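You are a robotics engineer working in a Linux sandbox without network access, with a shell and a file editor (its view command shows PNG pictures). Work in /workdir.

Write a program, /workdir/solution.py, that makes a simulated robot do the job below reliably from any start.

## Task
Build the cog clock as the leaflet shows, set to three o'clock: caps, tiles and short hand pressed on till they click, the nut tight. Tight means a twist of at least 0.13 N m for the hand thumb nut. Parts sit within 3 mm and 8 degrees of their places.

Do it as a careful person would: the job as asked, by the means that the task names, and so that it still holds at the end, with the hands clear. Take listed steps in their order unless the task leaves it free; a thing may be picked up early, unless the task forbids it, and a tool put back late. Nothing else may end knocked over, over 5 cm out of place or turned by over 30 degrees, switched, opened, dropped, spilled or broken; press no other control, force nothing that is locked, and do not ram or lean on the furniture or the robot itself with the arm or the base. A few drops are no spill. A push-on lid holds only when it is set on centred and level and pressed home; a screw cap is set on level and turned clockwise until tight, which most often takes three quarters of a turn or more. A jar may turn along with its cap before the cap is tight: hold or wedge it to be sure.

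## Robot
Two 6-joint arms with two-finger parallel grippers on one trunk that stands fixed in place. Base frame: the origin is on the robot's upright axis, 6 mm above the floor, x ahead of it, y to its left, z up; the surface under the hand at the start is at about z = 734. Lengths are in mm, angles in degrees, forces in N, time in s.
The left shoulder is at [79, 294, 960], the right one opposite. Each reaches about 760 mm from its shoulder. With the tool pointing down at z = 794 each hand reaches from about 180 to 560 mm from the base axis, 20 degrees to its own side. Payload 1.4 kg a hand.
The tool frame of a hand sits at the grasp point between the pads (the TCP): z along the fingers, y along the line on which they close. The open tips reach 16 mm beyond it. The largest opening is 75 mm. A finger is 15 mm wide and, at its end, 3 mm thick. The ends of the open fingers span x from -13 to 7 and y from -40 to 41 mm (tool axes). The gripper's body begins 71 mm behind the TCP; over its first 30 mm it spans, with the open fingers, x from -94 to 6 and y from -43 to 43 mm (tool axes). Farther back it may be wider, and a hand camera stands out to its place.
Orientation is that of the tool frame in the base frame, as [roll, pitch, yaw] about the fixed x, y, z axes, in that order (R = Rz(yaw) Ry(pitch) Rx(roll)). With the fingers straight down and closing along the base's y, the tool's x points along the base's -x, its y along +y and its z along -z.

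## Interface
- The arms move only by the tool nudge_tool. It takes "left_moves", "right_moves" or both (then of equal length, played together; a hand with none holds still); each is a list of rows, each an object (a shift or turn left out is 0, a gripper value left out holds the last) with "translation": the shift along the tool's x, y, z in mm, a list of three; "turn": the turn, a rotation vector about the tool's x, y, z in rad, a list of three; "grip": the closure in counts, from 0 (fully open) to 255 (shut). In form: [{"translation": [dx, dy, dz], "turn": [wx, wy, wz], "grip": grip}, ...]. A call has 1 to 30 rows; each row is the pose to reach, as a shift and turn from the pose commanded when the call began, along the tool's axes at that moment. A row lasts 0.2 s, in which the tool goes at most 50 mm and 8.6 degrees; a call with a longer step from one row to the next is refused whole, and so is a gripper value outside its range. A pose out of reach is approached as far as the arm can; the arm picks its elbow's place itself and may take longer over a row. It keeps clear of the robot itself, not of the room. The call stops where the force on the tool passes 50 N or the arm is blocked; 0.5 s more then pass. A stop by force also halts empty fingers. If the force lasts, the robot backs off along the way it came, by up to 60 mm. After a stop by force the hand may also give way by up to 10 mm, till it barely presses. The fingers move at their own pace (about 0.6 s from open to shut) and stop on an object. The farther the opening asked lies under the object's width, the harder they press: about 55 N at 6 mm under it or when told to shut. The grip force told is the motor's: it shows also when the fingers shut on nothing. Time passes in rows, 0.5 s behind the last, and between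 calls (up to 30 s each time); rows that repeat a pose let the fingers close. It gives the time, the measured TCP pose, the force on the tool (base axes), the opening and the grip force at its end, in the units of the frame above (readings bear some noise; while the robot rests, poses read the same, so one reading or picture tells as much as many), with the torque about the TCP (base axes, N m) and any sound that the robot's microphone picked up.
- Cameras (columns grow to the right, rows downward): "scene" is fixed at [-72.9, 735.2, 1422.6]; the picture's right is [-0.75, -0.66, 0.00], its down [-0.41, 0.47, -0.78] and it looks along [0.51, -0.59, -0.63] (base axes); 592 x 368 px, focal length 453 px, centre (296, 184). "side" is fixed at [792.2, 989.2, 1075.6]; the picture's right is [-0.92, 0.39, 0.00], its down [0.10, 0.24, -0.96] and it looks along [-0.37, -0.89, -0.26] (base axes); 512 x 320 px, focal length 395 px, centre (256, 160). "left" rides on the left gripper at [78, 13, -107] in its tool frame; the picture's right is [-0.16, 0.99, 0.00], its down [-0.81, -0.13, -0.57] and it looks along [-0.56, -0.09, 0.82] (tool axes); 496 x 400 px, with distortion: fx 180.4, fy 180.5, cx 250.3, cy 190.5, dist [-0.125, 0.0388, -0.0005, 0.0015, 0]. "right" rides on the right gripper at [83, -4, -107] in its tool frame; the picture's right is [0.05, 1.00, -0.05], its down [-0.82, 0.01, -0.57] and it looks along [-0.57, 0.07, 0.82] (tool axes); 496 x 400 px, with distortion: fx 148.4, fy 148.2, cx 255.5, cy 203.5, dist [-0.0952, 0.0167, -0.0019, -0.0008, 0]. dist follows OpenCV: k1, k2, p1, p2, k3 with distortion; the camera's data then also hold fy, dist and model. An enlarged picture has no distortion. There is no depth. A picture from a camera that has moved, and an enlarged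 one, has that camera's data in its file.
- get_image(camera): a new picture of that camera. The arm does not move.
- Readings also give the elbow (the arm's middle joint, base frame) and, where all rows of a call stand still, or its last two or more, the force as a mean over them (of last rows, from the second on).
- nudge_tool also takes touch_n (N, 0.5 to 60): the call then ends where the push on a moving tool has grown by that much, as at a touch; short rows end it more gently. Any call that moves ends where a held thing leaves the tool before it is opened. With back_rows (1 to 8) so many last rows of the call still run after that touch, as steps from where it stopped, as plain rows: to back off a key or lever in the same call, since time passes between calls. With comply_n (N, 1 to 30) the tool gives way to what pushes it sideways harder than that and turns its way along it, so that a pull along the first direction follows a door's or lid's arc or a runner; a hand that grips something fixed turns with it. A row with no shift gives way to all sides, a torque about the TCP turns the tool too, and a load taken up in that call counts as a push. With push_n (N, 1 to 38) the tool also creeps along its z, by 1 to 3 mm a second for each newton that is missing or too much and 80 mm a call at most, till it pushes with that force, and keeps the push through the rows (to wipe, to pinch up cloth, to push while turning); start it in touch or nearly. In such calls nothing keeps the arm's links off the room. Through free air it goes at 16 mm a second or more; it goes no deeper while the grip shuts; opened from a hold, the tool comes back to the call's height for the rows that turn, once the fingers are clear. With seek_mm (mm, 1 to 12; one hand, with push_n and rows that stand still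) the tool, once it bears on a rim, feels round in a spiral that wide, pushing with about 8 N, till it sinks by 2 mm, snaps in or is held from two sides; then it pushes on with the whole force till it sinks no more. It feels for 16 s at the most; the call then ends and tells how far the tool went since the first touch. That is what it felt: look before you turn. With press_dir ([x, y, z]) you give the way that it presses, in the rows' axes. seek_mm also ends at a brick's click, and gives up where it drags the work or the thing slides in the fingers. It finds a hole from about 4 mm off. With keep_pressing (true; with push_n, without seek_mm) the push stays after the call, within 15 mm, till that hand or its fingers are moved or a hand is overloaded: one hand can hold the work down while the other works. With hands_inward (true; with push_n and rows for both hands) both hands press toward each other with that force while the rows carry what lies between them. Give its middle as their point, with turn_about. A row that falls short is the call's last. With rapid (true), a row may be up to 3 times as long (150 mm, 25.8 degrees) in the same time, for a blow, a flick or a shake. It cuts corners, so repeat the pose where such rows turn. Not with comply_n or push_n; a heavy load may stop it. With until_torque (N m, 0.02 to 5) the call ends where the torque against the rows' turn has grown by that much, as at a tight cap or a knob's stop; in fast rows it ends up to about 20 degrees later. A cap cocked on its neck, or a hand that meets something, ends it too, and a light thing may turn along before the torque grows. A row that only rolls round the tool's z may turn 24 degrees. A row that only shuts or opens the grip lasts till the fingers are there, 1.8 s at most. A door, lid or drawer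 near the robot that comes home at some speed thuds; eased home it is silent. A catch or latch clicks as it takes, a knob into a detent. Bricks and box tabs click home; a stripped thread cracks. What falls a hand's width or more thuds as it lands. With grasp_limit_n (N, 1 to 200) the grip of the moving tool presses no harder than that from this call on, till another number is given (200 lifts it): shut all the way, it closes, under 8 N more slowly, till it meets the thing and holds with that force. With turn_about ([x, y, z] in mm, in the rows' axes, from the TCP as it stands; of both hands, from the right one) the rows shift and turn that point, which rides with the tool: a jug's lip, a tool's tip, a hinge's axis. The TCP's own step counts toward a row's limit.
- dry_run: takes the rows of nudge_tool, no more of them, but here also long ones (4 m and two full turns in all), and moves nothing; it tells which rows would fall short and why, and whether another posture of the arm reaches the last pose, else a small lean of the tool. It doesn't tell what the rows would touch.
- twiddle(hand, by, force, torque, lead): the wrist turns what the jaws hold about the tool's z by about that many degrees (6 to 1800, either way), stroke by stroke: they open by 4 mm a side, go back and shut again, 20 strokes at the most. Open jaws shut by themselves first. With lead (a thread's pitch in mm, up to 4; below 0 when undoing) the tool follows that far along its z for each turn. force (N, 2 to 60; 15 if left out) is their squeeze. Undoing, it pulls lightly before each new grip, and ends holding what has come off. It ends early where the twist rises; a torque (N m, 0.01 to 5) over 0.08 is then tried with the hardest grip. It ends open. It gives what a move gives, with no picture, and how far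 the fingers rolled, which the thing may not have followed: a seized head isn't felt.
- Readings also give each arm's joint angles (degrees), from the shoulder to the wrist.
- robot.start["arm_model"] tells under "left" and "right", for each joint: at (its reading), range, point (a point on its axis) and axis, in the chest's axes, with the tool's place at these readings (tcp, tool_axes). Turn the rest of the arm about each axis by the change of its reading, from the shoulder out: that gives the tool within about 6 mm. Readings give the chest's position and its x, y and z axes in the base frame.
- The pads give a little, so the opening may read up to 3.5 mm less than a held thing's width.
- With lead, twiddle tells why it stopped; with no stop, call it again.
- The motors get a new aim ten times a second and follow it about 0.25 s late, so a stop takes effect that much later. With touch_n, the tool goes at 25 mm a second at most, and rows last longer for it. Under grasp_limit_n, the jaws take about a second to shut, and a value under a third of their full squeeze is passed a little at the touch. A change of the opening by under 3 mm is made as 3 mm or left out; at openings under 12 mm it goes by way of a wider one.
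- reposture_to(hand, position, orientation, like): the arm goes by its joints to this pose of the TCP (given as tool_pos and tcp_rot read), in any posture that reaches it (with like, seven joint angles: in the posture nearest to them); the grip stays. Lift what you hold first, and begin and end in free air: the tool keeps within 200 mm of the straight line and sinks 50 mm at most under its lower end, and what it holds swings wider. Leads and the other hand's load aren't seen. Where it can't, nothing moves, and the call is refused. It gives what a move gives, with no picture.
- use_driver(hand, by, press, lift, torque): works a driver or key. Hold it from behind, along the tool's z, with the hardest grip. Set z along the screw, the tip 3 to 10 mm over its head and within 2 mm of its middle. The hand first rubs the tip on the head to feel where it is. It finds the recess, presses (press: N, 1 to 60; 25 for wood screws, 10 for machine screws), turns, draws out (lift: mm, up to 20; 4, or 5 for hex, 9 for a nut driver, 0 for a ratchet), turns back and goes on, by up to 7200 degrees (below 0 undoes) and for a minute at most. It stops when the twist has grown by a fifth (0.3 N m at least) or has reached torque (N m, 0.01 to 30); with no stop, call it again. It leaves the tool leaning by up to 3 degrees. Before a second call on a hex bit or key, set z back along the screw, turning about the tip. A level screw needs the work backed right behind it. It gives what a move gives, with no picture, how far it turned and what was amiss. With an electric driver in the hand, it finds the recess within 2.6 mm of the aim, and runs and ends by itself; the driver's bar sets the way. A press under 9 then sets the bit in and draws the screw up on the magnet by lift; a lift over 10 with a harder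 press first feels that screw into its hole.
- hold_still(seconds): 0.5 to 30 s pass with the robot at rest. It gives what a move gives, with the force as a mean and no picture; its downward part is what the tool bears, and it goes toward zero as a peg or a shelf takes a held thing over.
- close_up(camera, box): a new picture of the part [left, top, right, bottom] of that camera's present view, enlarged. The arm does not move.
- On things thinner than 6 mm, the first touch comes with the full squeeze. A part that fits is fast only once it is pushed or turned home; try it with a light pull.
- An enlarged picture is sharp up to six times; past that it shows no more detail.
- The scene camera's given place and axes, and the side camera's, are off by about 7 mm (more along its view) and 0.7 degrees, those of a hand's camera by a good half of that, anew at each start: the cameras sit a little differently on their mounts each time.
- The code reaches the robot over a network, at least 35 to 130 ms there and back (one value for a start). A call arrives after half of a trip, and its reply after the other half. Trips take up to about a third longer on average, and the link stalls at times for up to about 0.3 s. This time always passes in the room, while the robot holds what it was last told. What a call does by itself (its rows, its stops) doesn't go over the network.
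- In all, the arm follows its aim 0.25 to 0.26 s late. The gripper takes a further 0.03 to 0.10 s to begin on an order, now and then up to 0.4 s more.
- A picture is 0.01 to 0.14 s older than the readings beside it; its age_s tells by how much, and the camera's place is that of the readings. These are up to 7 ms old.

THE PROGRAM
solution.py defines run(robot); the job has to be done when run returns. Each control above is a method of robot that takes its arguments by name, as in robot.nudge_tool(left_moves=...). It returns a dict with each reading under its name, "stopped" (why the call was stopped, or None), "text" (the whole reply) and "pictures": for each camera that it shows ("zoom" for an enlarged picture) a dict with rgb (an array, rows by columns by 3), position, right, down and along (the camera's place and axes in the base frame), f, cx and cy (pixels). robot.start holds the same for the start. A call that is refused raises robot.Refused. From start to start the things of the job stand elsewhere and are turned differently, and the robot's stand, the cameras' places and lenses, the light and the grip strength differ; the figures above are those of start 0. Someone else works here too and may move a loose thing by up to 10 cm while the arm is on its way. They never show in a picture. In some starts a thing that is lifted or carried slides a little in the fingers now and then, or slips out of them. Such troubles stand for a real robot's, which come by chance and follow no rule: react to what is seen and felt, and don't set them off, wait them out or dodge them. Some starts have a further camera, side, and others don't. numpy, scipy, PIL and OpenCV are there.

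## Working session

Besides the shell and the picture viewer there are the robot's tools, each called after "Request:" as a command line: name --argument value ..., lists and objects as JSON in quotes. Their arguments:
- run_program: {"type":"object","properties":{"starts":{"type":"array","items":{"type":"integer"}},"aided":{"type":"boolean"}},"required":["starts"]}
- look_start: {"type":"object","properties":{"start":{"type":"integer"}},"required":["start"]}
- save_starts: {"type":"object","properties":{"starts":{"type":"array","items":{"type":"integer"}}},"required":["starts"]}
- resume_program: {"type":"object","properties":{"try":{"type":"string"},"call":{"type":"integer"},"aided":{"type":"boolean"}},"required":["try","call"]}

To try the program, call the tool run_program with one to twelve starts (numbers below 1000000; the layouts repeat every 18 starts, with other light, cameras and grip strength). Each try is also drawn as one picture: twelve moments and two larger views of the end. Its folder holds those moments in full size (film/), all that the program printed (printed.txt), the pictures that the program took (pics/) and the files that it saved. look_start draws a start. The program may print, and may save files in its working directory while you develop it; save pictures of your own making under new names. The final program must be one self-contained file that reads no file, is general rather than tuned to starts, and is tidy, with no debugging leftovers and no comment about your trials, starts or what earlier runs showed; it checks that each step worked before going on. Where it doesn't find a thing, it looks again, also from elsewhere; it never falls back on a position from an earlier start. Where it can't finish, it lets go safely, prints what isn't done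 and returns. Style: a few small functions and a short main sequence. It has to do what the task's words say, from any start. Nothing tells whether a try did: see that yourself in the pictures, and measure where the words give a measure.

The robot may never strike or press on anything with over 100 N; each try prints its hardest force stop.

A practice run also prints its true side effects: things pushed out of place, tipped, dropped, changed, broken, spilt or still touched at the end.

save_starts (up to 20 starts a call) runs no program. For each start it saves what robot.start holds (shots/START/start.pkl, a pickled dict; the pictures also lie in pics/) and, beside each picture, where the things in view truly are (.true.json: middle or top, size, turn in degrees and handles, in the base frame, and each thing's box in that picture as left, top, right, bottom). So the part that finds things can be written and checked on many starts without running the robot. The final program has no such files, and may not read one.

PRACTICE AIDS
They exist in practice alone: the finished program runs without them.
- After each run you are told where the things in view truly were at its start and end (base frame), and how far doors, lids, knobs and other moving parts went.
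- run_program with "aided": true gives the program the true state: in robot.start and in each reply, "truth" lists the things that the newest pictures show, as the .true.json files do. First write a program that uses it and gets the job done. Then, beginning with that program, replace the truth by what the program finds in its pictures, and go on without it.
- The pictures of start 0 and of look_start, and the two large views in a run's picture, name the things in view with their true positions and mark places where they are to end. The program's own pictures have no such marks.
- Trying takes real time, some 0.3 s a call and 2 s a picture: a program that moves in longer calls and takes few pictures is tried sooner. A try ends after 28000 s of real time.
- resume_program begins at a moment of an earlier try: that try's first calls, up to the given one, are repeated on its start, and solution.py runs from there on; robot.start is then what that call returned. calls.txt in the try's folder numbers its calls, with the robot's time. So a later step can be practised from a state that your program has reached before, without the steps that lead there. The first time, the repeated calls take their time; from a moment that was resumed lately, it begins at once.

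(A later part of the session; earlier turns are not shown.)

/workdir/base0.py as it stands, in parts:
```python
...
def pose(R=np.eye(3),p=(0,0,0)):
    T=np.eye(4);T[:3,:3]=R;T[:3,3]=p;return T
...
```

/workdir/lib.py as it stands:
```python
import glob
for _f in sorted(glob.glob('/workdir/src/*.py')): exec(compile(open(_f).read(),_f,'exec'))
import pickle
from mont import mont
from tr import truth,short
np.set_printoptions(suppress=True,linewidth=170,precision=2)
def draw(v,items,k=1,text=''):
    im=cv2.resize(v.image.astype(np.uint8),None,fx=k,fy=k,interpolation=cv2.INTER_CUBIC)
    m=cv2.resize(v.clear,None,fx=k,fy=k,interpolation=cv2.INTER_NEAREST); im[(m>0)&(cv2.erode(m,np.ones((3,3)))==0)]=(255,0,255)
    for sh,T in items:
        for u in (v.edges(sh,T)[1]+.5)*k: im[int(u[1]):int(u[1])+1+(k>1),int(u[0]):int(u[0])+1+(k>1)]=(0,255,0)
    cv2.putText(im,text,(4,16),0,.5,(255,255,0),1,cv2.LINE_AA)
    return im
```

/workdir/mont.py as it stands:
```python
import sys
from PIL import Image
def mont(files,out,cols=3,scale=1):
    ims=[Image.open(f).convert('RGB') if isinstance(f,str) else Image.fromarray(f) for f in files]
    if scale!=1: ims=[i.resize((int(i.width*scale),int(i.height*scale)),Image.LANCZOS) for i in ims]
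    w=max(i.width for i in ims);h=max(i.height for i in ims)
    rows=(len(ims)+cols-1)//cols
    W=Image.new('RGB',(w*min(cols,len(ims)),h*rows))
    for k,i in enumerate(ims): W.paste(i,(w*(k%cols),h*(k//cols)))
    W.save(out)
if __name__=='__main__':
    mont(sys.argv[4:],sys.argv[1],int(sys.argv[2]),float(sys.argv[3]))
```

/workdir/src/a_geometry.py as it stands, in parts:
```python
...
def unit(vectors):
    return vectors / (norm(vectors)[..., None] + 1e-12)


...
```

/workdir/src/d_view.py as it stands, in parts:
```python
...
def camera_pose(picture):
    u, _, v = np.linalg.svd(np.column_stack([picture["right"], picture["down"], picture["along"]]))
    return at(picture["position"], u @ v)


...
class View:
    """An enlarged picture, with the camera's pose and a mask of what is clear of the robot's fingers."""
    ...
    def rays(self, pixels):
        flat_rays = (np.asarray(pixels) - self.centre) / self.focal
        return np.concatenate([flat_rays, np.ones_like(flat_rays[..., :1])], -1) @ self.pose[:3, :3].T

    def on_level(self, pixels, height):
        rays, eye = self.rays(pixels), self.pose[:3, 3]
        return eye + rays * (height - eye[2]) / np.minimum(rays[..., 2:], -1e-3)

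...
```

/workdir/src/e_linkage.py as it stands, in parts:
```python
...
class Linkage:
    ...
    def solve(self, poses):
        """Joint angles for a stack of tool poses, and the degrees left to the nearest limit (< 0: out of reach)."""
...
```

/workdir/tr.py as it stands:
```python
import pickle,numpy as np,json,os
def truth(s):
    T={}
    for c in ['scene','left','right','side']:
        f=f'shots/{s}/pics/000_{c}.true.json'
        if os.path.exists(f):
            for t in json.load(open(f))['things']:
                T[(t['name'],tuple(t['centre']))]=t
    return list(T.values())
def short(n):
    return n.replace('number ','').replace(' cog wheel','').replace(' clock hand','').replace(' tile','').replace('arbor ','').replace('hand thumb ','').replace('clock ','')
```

View /workdir/v/a.png

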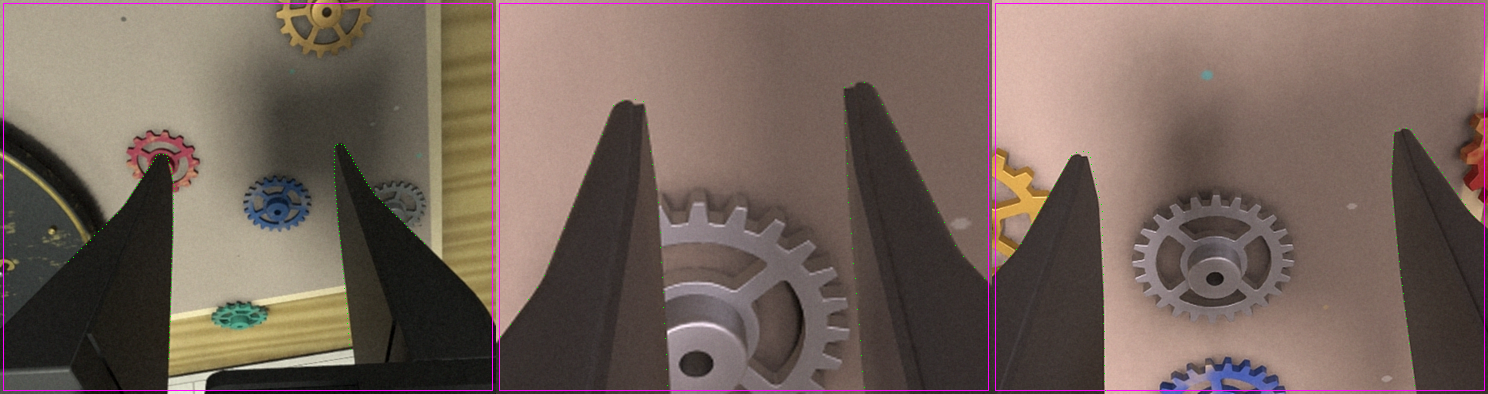

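```bash
cd /workdir; python3 -c "
from lib import *
def tri(s,obs):
    S=pickle.load(open(f'shots/{s}/start.pkl','rb'));A=0;b=0
    for c,uv in obs.items():
        v=View(S['pictures'][c],camera_pose(S['pictures'][c]));d=unit(v.rays(np.array(uv,float)));M=np.eye(3)-np.outer(d,d);A=A+M;b=b+M@v.pose[:3,3]
    return np.linalg.solve(A,b)
def lev(s,c,uv,z):
    S=pickle.load(open(f'shots/{s}/start.pkl','rb'));return View(S['pictures'][c],camera_pose(S['pictures'][c])).on_level(np.array(uv,float),z)
print('shelf corner',tri(0,{'scene':(306,317),'side':(448,173)}))
print('leaflet top',tri(0,{'scene':(94,47),'side':(10,86)}),lev(0,'scene',[(165,168),(255,111)],734),lev(4,'scene',[(710-592,584-368),(840-592,527-368)],743),lev(6,'scene',[(92,972-736),(231,877-736)],749),lev(2,'scene',[(1290-1184,263),(1373-1184,134)],731))
print('mat',lev(0,'scene',[(82,259),(188,339),(392,143)],745))
"
```

```text
shelf corner [164.08 443.31 853.29]
leaflet top [ 898.82  296.49 1026.15] [[774.99 261.97 734.  ]
 [805.68 -89.1  734.  ]] [[ 758.91  132.44  743.  ]
 [ 644.29 -317.56  743.  ]] [[741.71 478.96 749.  ]
 [677.66  92.24 749.  ]] [[ 830.99  277.16  731.  ]
 [ 776.85 -121.07  731.  ]]
mat [[ 639.11  557.9   745.  ]
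 [ 341.38  532.31  745.  ]
 [ 395.22 -196.06  745.  ]]
```

```bash
cd /workdir && ls && wc -l src/*.py && cat src/a_geometry.py src/b_edges.py src/c_kit.py
```

```text
an1.pkl
an1.py
an2.py
an2left.pkl
an2right.pkl
ba0.pkl
ba0.py
base0.py
cal.py
cal_finger.py
cal_panel.py
cal_parts.py
cal_parts2.py
cal_parts3.py
dev1.py
lib.py
mont.py
pics
runs
shots
solution.py
src
start0
t1.py
t2.py
t3.py
tr.py
v
   61 src/a_geometry.py
   83 src/b_edges.py
   88 src/c_kit.py
  181 src/d_view.py
   67 src/e_linkage.py
  480 total
"""Builds the cog clock: finds each part by its edges, then steers it onto its pin by sight and touch."""
import itertools

import cv2
import numpy as np
from scipy.optimize import least_squares
from scipy.spatial.transform import Rotation

X, Y, Z = np.eye(3)


# ---------------------------------------------------------------- poses (4 x 4, mm and degrees)

def shift(*offset):
    pose = np.eye(4)
    pose[:3, 3] = np.ravel(offset)
    return pose


def turn(vector):
    pose = np.eye(4)
    pose[:3, :3] = cv2.Rodrigues(np.radians(vector))[0]
    return pose


def turn_of(pose):
    return Rotation.from_matrix(pose[:3, :3]).as_rotvec(degrees=True)


def at(position, attitude):
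    pose = np.eye(4)
    pose[:3, :3], pose[:3, 3] = attitude[:3, :3], position
    return pose


def inverse(pose):
    return at(-pose[:3, :3].T @ pose[:3, 3], pose.T)


def apply(pose, points):
    return np.asarray(points, float) @ pose[:3, :3].T + pose[:3, 3]


def norm(vectors):
    return np.linalg.norm(vectors, axis=-1)


def unit(vectors):
    return vectors / (norm(vectors)[..., None] + 1e-12)


def angle(a, b):
    return np.degrees(np.arccos(np.clip(unit(a) @ unit(b), -1, 1)))


def swing(a, b):
    """The shortest turn that takes direction a to direction b."""
    axis = np.cross(a, b)
    return turn(unit(axis if norm(axis) > 1e-9 else np.cross(a, [.6, .7, .4])) * angle(a, b))


# ---------------------------------------------------------------- shapes as tables of edge points

# A row holds: point, tangent, the normals of the two faces that meet there, kind, and polarity
# (1 where the picture is brighter on the left of the tangent, -1 where darker, 0 where it may be either).
RIDGE, GROOVE, OUTLINE = 0, 1, 2


def circle(radius=1.0, count=36):
    a = np.linspace(0, 2 * np.pi, count, endpoint=False)
    return radius / np.cos(np.pi / count) * np.c_[np.cos(a), np.sin(a)]


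def rounded_box(length, width, radius):
    a = np.radians([q * 90 + d for q in range(4) for d in (0, 30, 60, 90)])
    corners = np.repeat([[1, 1], [-1, 1], [-1, -1], [1, -1]], 4, axis=0)
    return corners * [length / 2 - radius, width / 2 - radius] + radius * np.c_[np.cos(a), np.sin(a)]


def segment(a, b, normals, kind, polarity=0, step=1.6):
    count = max(1, round(norm(b - a) / step))
    return [[*(a + (b - a) * (i + .5) / count), *unit(b - a), *normals[0], *normals[1], kind, polarity]
            for i in range(count)]


def flat(polygon, z, polarity=0, step=1.6):
    """Edges of a figure on a face that looks up; polygons run anticlockwise."""
    points = np.c_[polygon, np.full(len(polygon), z)]
    return np.array([row for a, b in zip(points, np.roll(points, -1, 0))
                     for row in segment(a, b, (Z, Z), RIDGE, polarity, step)])


def loft(sections, stands=False):
    """Edges of a body given by its sections, (polygon, height) from the foot up."""
    rings = np.array([np.c_[polygon, np.full(len(polygon), z)] for polygon, z in sections])
    after = np.roll(rings, -1, 1)
    walls = unit(np.cross((after - rings)[:-1], np.diff(rings, axis=0)))
    lid = np.tile(Z, (1, rings.shape[1], 1))
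    faces = np.concatenate([lid if stands else -lid, walls, lid])
    rows = []
    for level, i in np.ndindex(rings.shape[:2]):
        kind = GROOVE if stands and level == 0 else RIDGE
        rows += segment(rings[level, i], after[level, i], faces[level:level + 2, i], kind)
        if level:
            rows += segment(rings[level - 1, i], rings[level, i], walls[level - 1, [i - 1, i]], OUTLINE)
    return np.array(rows)


def solid(polygon, profile, stands=False):
    return loft([(np.multiply(polygon, factor), z) for factor, z in profile], stands)


def moved(edges, pose):
    edges = edges.copy()
    edges[:, :12] = (edges[:, :12].reshape(-1, 3) @ pose[:3, :3].T).reshape(-1, 12)
    edges[:, :3] += pose[:3, 3]
    return edges


def behind(points, eye, posts):
    """Which points are hidden from the eye by upright cylinders (x, y, radius, foot, top)."""
    hidden = np.zeros(len(points), bool)
    ray = eye - points + 1e-9
    for x, y, radius, foot, top in posts:
        ends = (np.array([[foot + .2], [top - .2]]) - points[:, 2]) / ray[:, 2]
        first, last = np.clip(ends.min(0), 0, 1), np.clip(ends.max(0), 0, 1)
        offset = points[:, :2] - [x, y]
        nearest = np.clip(-(offset * ray[:, :2]).sum(1) / norm(ray[:, :2]) ** 2, first, last)
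        hidden |= (last > first) & (norm(offset + nearest[:, None] * ray[:, :2]) < radius - .2)
    return hidden


class Shape:
    def __init__(self, edges, posts=()):
        self.edges, self.posts = np.vstack(edges), list(posts)

    def visible(self, eye):
        e = self.edges
        view = eye - e[:, :3]
        one, two = (view * e[:, 6:9]).sum(1) > 0, (view * e[:, 9:12]).sum(1) > 0
        e = e[np.choose(e[:, 12].astype(int), [one | two, one & two, one != two])]
        return e[~behind(e[:, :3], eye, self.posts)]


# ---------------------------------------------------------------- the kit, at its nominal size

FACE_HEIGHT, PANEL_RADIUS, MAT_THICKNESS = 28, 120, 11


def polar(radius, angles):
    return np.c_[radius * np.cos(angles), radius * np.sin(angles)]


def on_dial(hour, radius, height=0):
    """A place in the panel's frame: z up from its face, y toward twelve o'clock."""
    return shift(radius * np.sin(hour * np.pi / 6), radius * np.cos(hour * np.pi / 6), height)


def panel_shape():
    def pin(radius, foot, top):
        return solid(circle(1, 12), [(radius, foot), (radius, top - 1.2), (radius - 1.2, top)], True)

    edges = [flat(circle(114, 120), 0, -1, 9), flat(circle(118, 120), 0, 1, 9), pin(2, 57, 64.6),
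             solid(circle(1, 24), [(7, 0), (7, 40)], True), solid(circle(1, 18), [(4.5, 40), (4.5, 47.5)], True)]
    posts = [(0, 0, 7, 0, 40), (0, 0, 4.5, 40, 56), (0, 0, 2, 56, 65)]
    for hour in range(12):
        if hour % 3:
            edges.append(moved(flat(circle(3, 12), 0, 1), on_dial(hour, 100)))
        else:
            edges.append(moved(pin(2.5, 0, 5.8), on_dial(hour, 98)))
            posts.append((*on_dial(hour, 98)[:2, 3], 2.5, 0, 5))
    for hour in range(0, 12, 2):
        place, (collar, top) = on_dial(hour, 50), (1, 11) if hour % 4 else (14, 32)
        edges += [moved(flat(circle(6, 24), collar, 1), place), moved(pin(2.5, collar, top), place)]
        posts += [(*place[:2, 3], 6, 0, collar), (*place[:2, 3], 2.5, collar, top)]
    return Shape(edges, posts)


def cog_shape(teeth, spokes, radius):
    flanks = 2 * np.pi / teeth * np.add.outer(np.arange(teeth), [-.3, -.13, .13, .3]).ravel()
    edges = [flat(polar(radius - np.tile([3.9, 0, 0, 3.9], teeth), flanks), 4, step=3),
             solid(circle(), [(8.5, 4), (8.5, 11.8)], True), flat(circle(2.8, 16), 12, -1)]
    half, across = np.pi / spokes, np.linspace(-1, 1, 7)
    for middle in half * np.arange(1, 2 * spokes, 2):
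        window = [polar(r, middle + steps * (half - 1.85 / r))
                  for r, steps in ((radius - 9, across), (11.1, across[::-2]))]
        edges.append(flat(np.vstack(window), 4, step=2.5))
    return Shape(edges, [(0, 0, radius, 0, 4), (0, 0, 8.5, 4, 12)])


def strokes(lines, width, z):
    boxes = []
    for a, b in np.array(lines, float):
        side = unit(b - a)[::-1] * [width / 2, -width / 2]
        boxes.append(np.float32([a + side, b + side, b - side, a - side]))
    edges = np.vstack([flat(box, z, -1) for box in boxes])
    return edges[[all(cv2.pointPolygonTest(box, tuple(p), True) < .05 for box in boxes) for p in edges[:, :2]]]


def hole_below(radius):
    return moved(flat(circle(radius, 16), 0, -1), turn(180 * X))


def tile_shape(numeral, length):
    letters = {"I": (3.6, [(0, 0)]), "V": (9, [(0, -3.35), (0, 3.35)]), "X": (9, [(-3.7, 3.7), (3.7, -3.7)])}
    x, lines = -sum(letters[letter][0] for letter in numeral) / 2, []
    for width, legs in map(letters.get, numeral):
        lines += [[(x + width / 2 + foot, -6), (x + width / 2 + head, 6)] for foot, head in legs]
        x += width
    underline = [[(1.9 - length / 2, -7.4), (length / 2 - 1.9, -7.4)]]
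    return Shape([solid(rounded_box(length, 18, 2), [(1, 0), (1, 10)]), hole_below(2.7),
                  strokes(lines, 2.06, 10.4), strokes(underline, 1.28, 10.4)],
                 [(k * (length / 2 - 9), 0, 9, 0, 10) for k in (-1, 1)])


def hand_shape(length, neck, spade, height, hole):
    half = [(neck + 7, spade), (neck, 1.8), (8, 2.8), (-8, 3.5), (-16, 4.1)]
    outline = np.array([(length, 0)] + half + [(x, -y) for x, y in half[::-1]])
    blade = [(x, 0, 1.5, 0, 2) for x in np.arange(-14, length - 2, 6)]
    return Shape([solid(outline, [(1, 0), (1, 2)]), solid(circle(), [(9, 0), (9, height)]), flat(hole, height, -1, 1)],
                 [(0, 0, 9, -1, height)] + blade)


def cap_shape():
    return Shape([solid(circle(), [(8, 0), (8, 8.8), (5, 11)]), hole_below(2.7)], [(0, 0, 8, 0, 8.8)])


def nut_shape():
    return Shape([solid(circle(), [(8.3, .6), (8.3, 9.2), (7.5, 10)]), flat(circle(3, 16), 10),
                  flat(circle(2.3, 16), 9.25, -1), hole_below(2.5)], [(0, 0, 8.3, .6, 9.2)])
```

```bash
cd /workdir && cat src/d_view.py src/e_linkage.py dev1.py lib.py tr.py mont.py
```

```text
# ---------------------------------------------------------------- matching shapes to a picture

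def camera_pose(picture):
    u, _, v = np.linalg.svd(np.column_stack([picture["right"], picture["down"], picture["along"]]))
    return at(picture["position"], u @ v)


def edge_features(image, blur):
    """Four channels: the doubled direction of colour edges, and the direction in which it gets brighter."""
    image = cv2.GaussianBlur(image, (0, 0), .7)
    level = cv2.GaussianBlur(image.mean(2), (0, 0), 2)[..., None] + 15
    gx, gy = (cv2.Scharr(image, -1, *order) / (32 * level) for order in ((1, 0), (0, 1)))
    doubled = np.dstack([(gx * gx - gy * gy).sum(2), 2 * (gx * gy).sum(2)])
    rising = np.dstack([gx.mean(2), gy.mean(2)])
    floor = .03 ** 2 + .25 * cv2.dilate(norm(doubled), np.ones((5, 5)))
    features = np.dstack([doubled / (norm(doubled) + floor)[..., None],
                          rising / np.sqrt(norm(rising) ** 2 + floor / 1.5)[..., None]])
    return cv2.GaussianBlur(features, (0, 0), blur) if blur else features


def edge_codes(normals, polarity):
    nx, ny = normals.T
    either = polarity == 0
    return np.c_[either * (nx * nx - ny * ny), either * 2 * nx * ny, polarity * nx, polarity * ny]


def sample(image, pixels):
    grid = pixels.reshape(len(pixels), -1, 2).astype(np.float32)
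    values = cv2.remap(image, grid, None, cv2.INTER_LINEAR, borderMode=cv2.BORDER_REPLICATE)
    return values.reshape(pixels.shape[:-1] + image.shape[2:])


class View:
    """An enlarged picture, with the camera's pose and a mask of what is clear of the robot's fingers."""

    def __init__(self, picture, pose):
        self.image = picture["rgb"].astype(np.float32)
        self.smooth = cv2.GaussianBlur(self.image, (0, 0), .8)
        self.focal, self.centre = picture["f"], np.array([picture["cx"], picture["cy"]]) - .5
        self.pose = pose
        self.clear = np.pad(np.ones(np.subtract(self.image.shape[:2], 6), np.uint8), 3)
        self.cache = {}

    def project(self, points):
        local = apply(inverse(self.pose), points)
        return local[..., :2] / np.maximum(local[..., 2:], 1) * self.focal + self.centre

    def rays(self, pixels):
        flat_rays = (np.asarray(pixels) - self.centre) / self.focal
        return np.concatenate([flat_rays, np.ones_like(flat_rays[..., :1])], -1) @ self.pose[:3, :3].T

    def on_level(self, pixels, height):
        rays, eye = self.rays(pixels), self.pose[:3, 3]
        return eye + rays * (height - eye[2]) / np.minimum(rays[..., 2:], -1e-3)

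    def depth(self, point):
        return (point - self.pose[:3, 3]) @ self.pose[:3, 2]

    def cover(self, corners):
        hull = cv2.convexHull(np.clip(self.project(corners), -2e4, 2e4).astype(np.int32))
        cv2.fillConvexPoly(self.clear, hull, 0)

    def features(self, shrink, blur):
        if (shrink, blur) not in self.cache:
            small = cv2.resize(self.image, None, fx=1 / shrink, fy=1 / shrink, interpolation=cv2.INTER_AREA)
            self.cache[shrink, blur] = edge_features(small, blur)
        return self.cache[shrink, blur]

    def edges(self, shape, pose, masked=True):
        """The shape's edge points in sight: place, pixel, normal in the picture and polarity."""
        rows = shape.visible(apply(inverse(pose), self.pose[:3, 3]))
        points = apply(pose, rows[:, :3])
        pixels = self.project(points)
        along = unit(self.project(apply(pose, rows[:, :3] + .01 * rows[:, 3:6])) - pixels)
        keep = sample(self.clear, pixels) > 0 if masked and len(rows) else slice(None)
        return points[keep], pixels[keep], (along[:, ::-1] * [1, -1])[keep], rows[keep, 13]

    def quality(self, shape, pose):
        """How well the picture bears the pose out: about 0 by chance, 0.5 and more for a good match."""
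        _, pixels, normals, polarity = self.edges(shape, pose)
        if len(pixels) < 12:
            return 0.
        shrink = 2 if self.focal / self.depth(pose[:3, 3]) > 4 else 1
        seen = sample(self.features(shrink, 0), (pixels + .5) / shrink - .5)
        return (seen * edge_codes(normals, polarity)).sum() / (len(pixels) + 10)

    def slide(self, shape, pose, reach, grain):
        """Slides the shape across the line of sight, up to reach mm in steps of grain mm: (score, best pose)."""
        depth = self.depth(pose[:3, 3])
        shrink = max(1, round(grain * self.focal / depth))
        features = self.features(shrink, .8)
        _, pixels, normals, polarity = self.edges(shape, pose, masked=False)
        cells = np.round((pixels + .5) / shrink - .5).astype(int)
        room = int(reach * self.focal / depth / shrink) + 1
        size = np.array(features.shape[1::-1])
        keep = ((cells > -room) & (cells < size + room - 1)).all(1)
        if depth < 20 or not keep.any():
            return 0., pose
        low, high = cells[keep].min(0), cells[keep].max(0) + 1
        stamp = np.zeros((*(high - low)[::-1], 4), np.float32)
        np.add.at(stamp, tuple((cells[keep] - low).T[::-1]), edge_codes(normals, polarity)[keep])
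        window = cv2.warpAffine(features, np.c_[np.eye(2), room - low], tuple(map(int, high - low + 2 * room)))
        _, score, _, best = cv2.minMaxLoc(cv2.matchTemplate(window, stamp, cv2.TM_CCORR))
        step = self.pose[:3, :2] @ (np.subtract(best, room) * shrink * depth / self.focal)
        return score / (len(cells) + 10), shift(step) @ pose

    def offsets(self, shape, pose, reach):
        """Distances (px) from the shape's edges to the picture's, their weights and their slopes by the pose."""
        points, pixels, normals, polarity = self.edges(shape, pose)
        if len(points) == 0:
            return np.zeros(0), np.zeros(0), np.zeros((0, 6))
        steps = np.arange(-reach - 1, reach + 1.01, .5)
        lines = pixels[:, None] + steps[:, None] * normals[:, None]
        along = normals[:, None, ::-1] * [1.2, -1.2]
        profile = sum(sample(self.smooth, lines + k * along) for k in (-1, 0, 1)) / 3
        change, steps = profile[:, 2:] - profile[:, :-2], steps[1:-1]
        strength = norm(change) / (profile.mean((1, 2))[:, None] + 20) * (change.sum(2) * polarity[:, None] >= 0)
        before, here, after = strength[:, :-2], strength[:, 1:-1], strength[:, 2:]
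        merit = ((here > before) & (here >= after)) * np.sqrt(here) * np.exp(-(steps[1:-1] / reach) ** 2)
        best = np.arange(len(points)), merit.argmax(1)
        found = merit[best] > 0
        bend = np.minimum(before[best] - 2 * here[best] + after[best], -1e-9)
        offset = steps[1:-1][best[1]] + found * .25 * (before[best] - after[best]) / bend
        weight = found * np.clip(here[best] / .1, 0, 1) / (1 + (2 * offset / reach) ** 2) ** 2
        local = apply(inverse(self.pose), points)
        slope = np.c_[normals, -(normals * local[:, :2]).sum(1) / local[:, 2]] * self.focal / local[:, 2:]
        slope = slope @ self.pose[:3, :3].T
        return offset, weight, np.c_[np.radians(np.cross(points - pose[:3, 3], slope)), slope]


def fit(views, shape, pose, doubt=(8, 10), reaches=(8, 5, 3, 2), expected=None):
    """Draws the shape onto the pictures' edges; doubt is how far off it may be expected (degrees, mm)."""
    expected = pose if expected is None else expected
    prior = np.repeat(doubt, 3) ** -2.
    for reach in reaches:
        for _ in range(5):
            offset, weight, slope = map(np.concatenate, zip(*(view.offsets(shape, pose, reach) for view in views)))
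            weight = weight * 2 / reach ** 2
            back = np.r_[turn_of(expected @ inverse(pose)), expected[:3, 3] - pose[:3, 3]]
            step = np.linalg.solve(slope.T @ (slope * weight[:, None]) + np.diag(prior),
                                   slope.T @ (weight * offset) + prior * back)
            pose = at(pose[:3, 3] + step[3:], turn(step[:3]) @ pose)
            if np.all(abs(slope @ step) < reach / 15):
                break
    return pose


def match(view, shape, guesses, reach, doubt=(8, 10), grain=.8, tries=3):
    """The best fit near any of the guessed poses: (quality, pose)."""
    slid = sorted((view.slide(shape, guess, reach, grain) for guess in guesses), key=lambda hit: -hit[0])
    fitted = [fit([view], shape, pose, doubt) for _, pose in slid[:tries]]
    return max(((view.quality(shape, pose), pose) for pose in fitted), key=lambda hit: hit[0])


def fit_rim(view, pose, radius, span):
    """Moves a rough pose of the panel so that its brass rim lies on the ring that the picture shows."""
    a, radii = np.radians(np.arange(0, 360, 3)), radius + np.arange(-span, span, .7)
    pixels = view.project(apply(pose, radii[:, None] * np.c_[np.cos(a), np.sin(a), 0 * a][:, None]))
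    colour = np.log(sample(view.smooth, pixels) + 10)
    rise = colour[:, 4:] - colour[:, :-4]
    brass = np.clip(rise[..., 0], 0, 1) * (rise[..., 0] - rise[..., 2]) * sample(view.clear, pixels[:, 2:-2])
    rows = np.flatnonzero(brass.max(1) > .03)
    if len(rows) < 20:
        return pose
    columns, a = brass[rows].argmax(1) + 2, a[rows]
    waves = np.c_[1 + 0 * a, np.cos(a), np.sin(a), np.cos(2 * a), np.sin(2 * a)]
    draws = np.random.default_rng(0).integers(len(rows), size=(300, 6))
    ovals = (np.linalg.pinv(waves[draws]) @ radii[columns][draws][..., None])[..., 0]
    close = abs(ovals @ waves.T - radii[columns]) < 2
    rays, eye = view.rays(pixels[rows, columns][close[close.sum(1).argmax()]]), view.pose[:3, 3]

    def misfit(change):
        back = inverse(pose @ at(change[3:], turn(change[:3])))
        origin, directions = apply(back, eye), rays @ back[:3, :3].T
        hits = origin - directions * origin[2] / directions[:, 2:]
        return np.r_[norm(hits) - radius, change * np.repeat([.15, .02], 3)]

    change = least_squares(misfit, np.zeros(6), loss="soft_l1").x
    return pose @ at(change[3:], turn(change[:3]))


# ---------------------------------------------------------------- the arms

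DOWN = np.diag([-1., 1, -1, 1])


def tool_attitude(heading, lean=0):
    """Fingers down, the camera on the side away from the heading; lean tips the fingers along the heading."""
    return turn(heading * Z) @ turn(-lean * Y) @ DOWN


class Linkage:
    """Forward and inverse kinematics of an arm's six joints."""

    HOME = np.array([0., 0, 90, 90, 90, 0])

    def __init__(self, model, chest):
        used = [0, 1, 3, 4, 5, 6]
        self.low, self.high = np.array(model["range"])[used].T
        self.zero, self.axes = np.array(model["at"])[used], unit(np.array(model["axis"])[used])
        self.points = np.array(model["point"])[used] + chest
        attitude = Rotation.from_matrix(np.transpose(model["tool_axes"])).as_matrix()
        self.tool = at(np.add(model["tcp"], chest), attitude)
        links = self.links(self.HOME)
        self.points = np.array([apply(link, point) for link, point in zip(links, self.points)])
        self.axes = np.array([link[:3, :3] @ axis for link, axis in zip(links, self.axes)]).round()
        self.tool, self.zero = links[-1] @ self.tool, self.HOME
        self.wrist = np.r_[self.points[5, :2], self.points[4, 2], 1]

    def links(self, angles):
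        turns = [shift(point) @ turn(axis * change) @ shift(-point)
                 for point, axis, change in zip(self.points, self.axes, angles - self.zero)]
        return list(itertools.accumulate(turns, np.matmul))

    def forward(self, angles):
        return self.links(angles)[-1] @ self.tool

    def heading(self, point):
        x, y = point[:2] - self.points[0, :2]
        return np.degrees(np.arctan2(y, x))

    def solve(self, poses):
        """Joint angles for a stack of tool poses, and the degrees left to the nearest limit (< 0: out of reach)."""
        base, shoulder, elbow, pitch = self.points[:4]
        change = poses @ inverse(self.tool)
        wrist = (change @ self.wrist)[:, :3] - base
        out = norm(wrist[:, :2])
        heading = np.arctan2(wrist[:, 1], wrist[:, 0]) - (self.wrist[1] - base[1]) / out
        attitude = Rotation.from_rotvec(np.outer(-heading, Z)) * Rotation.from_matrix(change[:, :3, :3])
        slope, sway, roll = attitude.as_euler("YXZ").T

        def planar(vector):
            return vector[0] - 1j * vector[2]

        upper, fore, hand = planar(elbow - shoulder), planar(pitch - elbow), planar(self.wrist[:3] - pitch)
        span = out - 1j * wrist[:, 2] - planar(shoulder - base) - hand * np.exp(1j * slope)
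        cosine = (abs(span) ** 2 - abs(upper) ** 2 - abs(fore) ** 2) / (2 * abs(upper * fore))
        bend = np.arccos(np.clip(cosine, -1, 1))
        fold = bend - np.angle(fore / upper)
        lift = np.angle(span / (upper + fore * np.exp(1j * fold)))
        angles = self.HOME + self.axes.sum(1) * np.degrees(np.c_[heading, lift, fold, slope - lift - fold, sway, roll])
        stretch = np.where(cosine < 1, np.degrees(bend) - 8, -8 - 100 * (cosine - 1))
        return angles, np.minimum(np.minimum(angles - self.low, self.high - angles).min(1), stretch)

    def angles(self, pose):
        return self.solve(pose[None])[0][0]


import pickle
D=[]
class Arm:
    def __init__(s,robot,side):
        s.robot,s.side=robot,side; s.take(robot.start); s.cmd=s.T.copy(); s.grip=0
        s.k=Linkage(robot.start['arm_model'][side],robot.start['chest position'])
        s.mount=inverse(s.T)@camera_pose(robot.start['pictures'][side])
    def take(s,r):
        s.r=r; k=s.side
        s.T=at(r[k+'_tool_pos'],Rotation.from_euler('xyz',r[k+'_tcp_rot'],degrees=True).as_matrix())
        s.F=np.array(r[k+'_contact_force']); s.q=np.delete(r[k+'_joint angles'],2); s.opening=r[k+'_opening']
    def move(s,T,grip=None,step=40,hold=0,**kw):
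        if grip is not None: s.grip=grip
        M=inverse(s.cmd)@T; w=np.radians(turn_of(M)); d=M[:3,3]
        n=int(max(1,np.ceil(norm(d)/step),np.ceil(np.degrees(norm(w))/8)))
        rows=[{'translation':(d*i/n).tolist(),'turn':(w*i/n).tolist(),'grip':s.grip} for i in range(1,n+1)]
        rows+=rows[-1:]*hold
        r=s.robot.nudge_tool(**{s.side+'_moves':rows},**kw); s.take(r); s.cmd=T.copy()
        if r['stopped']: print('STOP',r['stopped'])
        return r
    def sync(s,T):
        r=s.robot.reposture_to(hand=s.side,position=T[:3,3].tolist(),orientation=Rotation.from_matrix(T[:3,:3]).as_euler('xyz',degrees=True).tolist(),like=list(s.r[s.side+'_joint angles']));s.take(r);s.cmd=T.copy();return r
    def log(s,tag,pic=None): D.append(dict(side=s.side,T=s.T,cmd=s.cmd,q=s.q,F=s.F,pic=pic,tag=tag,extra=extra(s.r),t=s.r['time'],opening=s.opening,grip=s.grip,chest=s.r['chest position'],caxes=s.r['chest axes']))
    def look(a,centre,radius,tag=''):
        p=a.robot.start['pictures'][a.side]
        c=apply(inverse(a.T@a.mount),centre)
        P=c+radius*np.array([[1,0,0],[-1,0,0],[0,.8,0],[0,-.8,0.]])
        K=np.array([[p['f'],0,p['cx']],[0,p['fy'],p['cy']],[0,0,1]])
        uv=cv2.projectPoints(P,np.zeros(3),np.zeros(3),K,np.array(p['dist']))[0][:,0]
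        box=np.clip([*uv.min(0),*uv.max(0)],0,[496,400,496,400]).round().astype(int).tolist()
        a.log(tag,a.robot.close_up(camera=a.side,box=box)['pictures']['zoom'])
def extra(r):
    return ' | '.join(l for l in r['text'].split('\n') if not l.startswith(('left_','right_','chest','time')))
def run(robot):
    try: main(robot)
    except Exception as e: print('EXC',repr(e))
    pickle.dump(D,open('D.pkl','wb'))
import glob
for _f in sorted(glob.glob('/workdir/src/*.py')): exec(compile(open(_f).read(),_f,'exec'))
import pickle
from mont import mont
from tr import truth,short
np.set_printoptions(suppress=True,linewidth=170,precision=2)
def draw(v,items,k=1,text=''):
    im=cv2.resize(v.image.astype(np.uint8),None,fx=k,fy=k,interpolation=cv2.INTER_CUBIC)
    m=cv2.resize(v.clear,None,fx=k,fy=k,interpolation=cv2.INTER_NEAREST); im[(m>0)&(cv2.erode(m,np.ones((3,3)))==0)]=(255,0,255)
    for sh,T in items:
        for u in (v.edges(sh,T)[1]+.5)*k: im[int(u[1]):int(u[1])+1+(k>1),int(u[0]):int(u[0])+1+(k>1)]=(0,255,0)
    cv2.putText(im,text,(4,16),0,.5,(255,255,0),1,cv2.LINE_AA)
    return im
import pickle,numpy as np,json,os
def truth(s):
    T={}
    for c in ['scene','left','right','side']:
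        f=f'shots/{s}/pics/000_{c}.true.json'
        if os.path.exists(f):
            for t in json.load(open(f))['things']:
                T[(t['name'],tuple(t['centre']))]=t
    return list(T.values())
def short(n):
    return n.replace('number ','').replace(' cog wheel','').replace(' clock hand','').replace(' tile','').replace('arbor ','').replace('hand thumb ','').replace('clock ','')
import sys
from PIL import Image
def mont(files,out,cols=3,scale=1):
    ims=[Image.open(f).convert('RGB') if isinstance(f,str) else Image.fromarray(f) for f in files]
    if scale!=1: ims=[i.resize((int(i.width*scale),int(i.height*scale)),Image.LANCZOS) for i in ims]
    w=max(i.width for i in ims);h=max(i.height for i in ims)
    rows=(len(ims)+cols-1)//cols
    W=Image.new('RGB',(w*min(cols,len(ims)),h*rows))
    for k,i in enumerate(ims): W.paste(i,(w*(k%cols),h*(k//cols)))
    W.save(out)
if __name__=='__main__':
    mont(sys.argv[4:],sys.argv[1],int(sys.argv[2]),float(sys.argv[3]))
```

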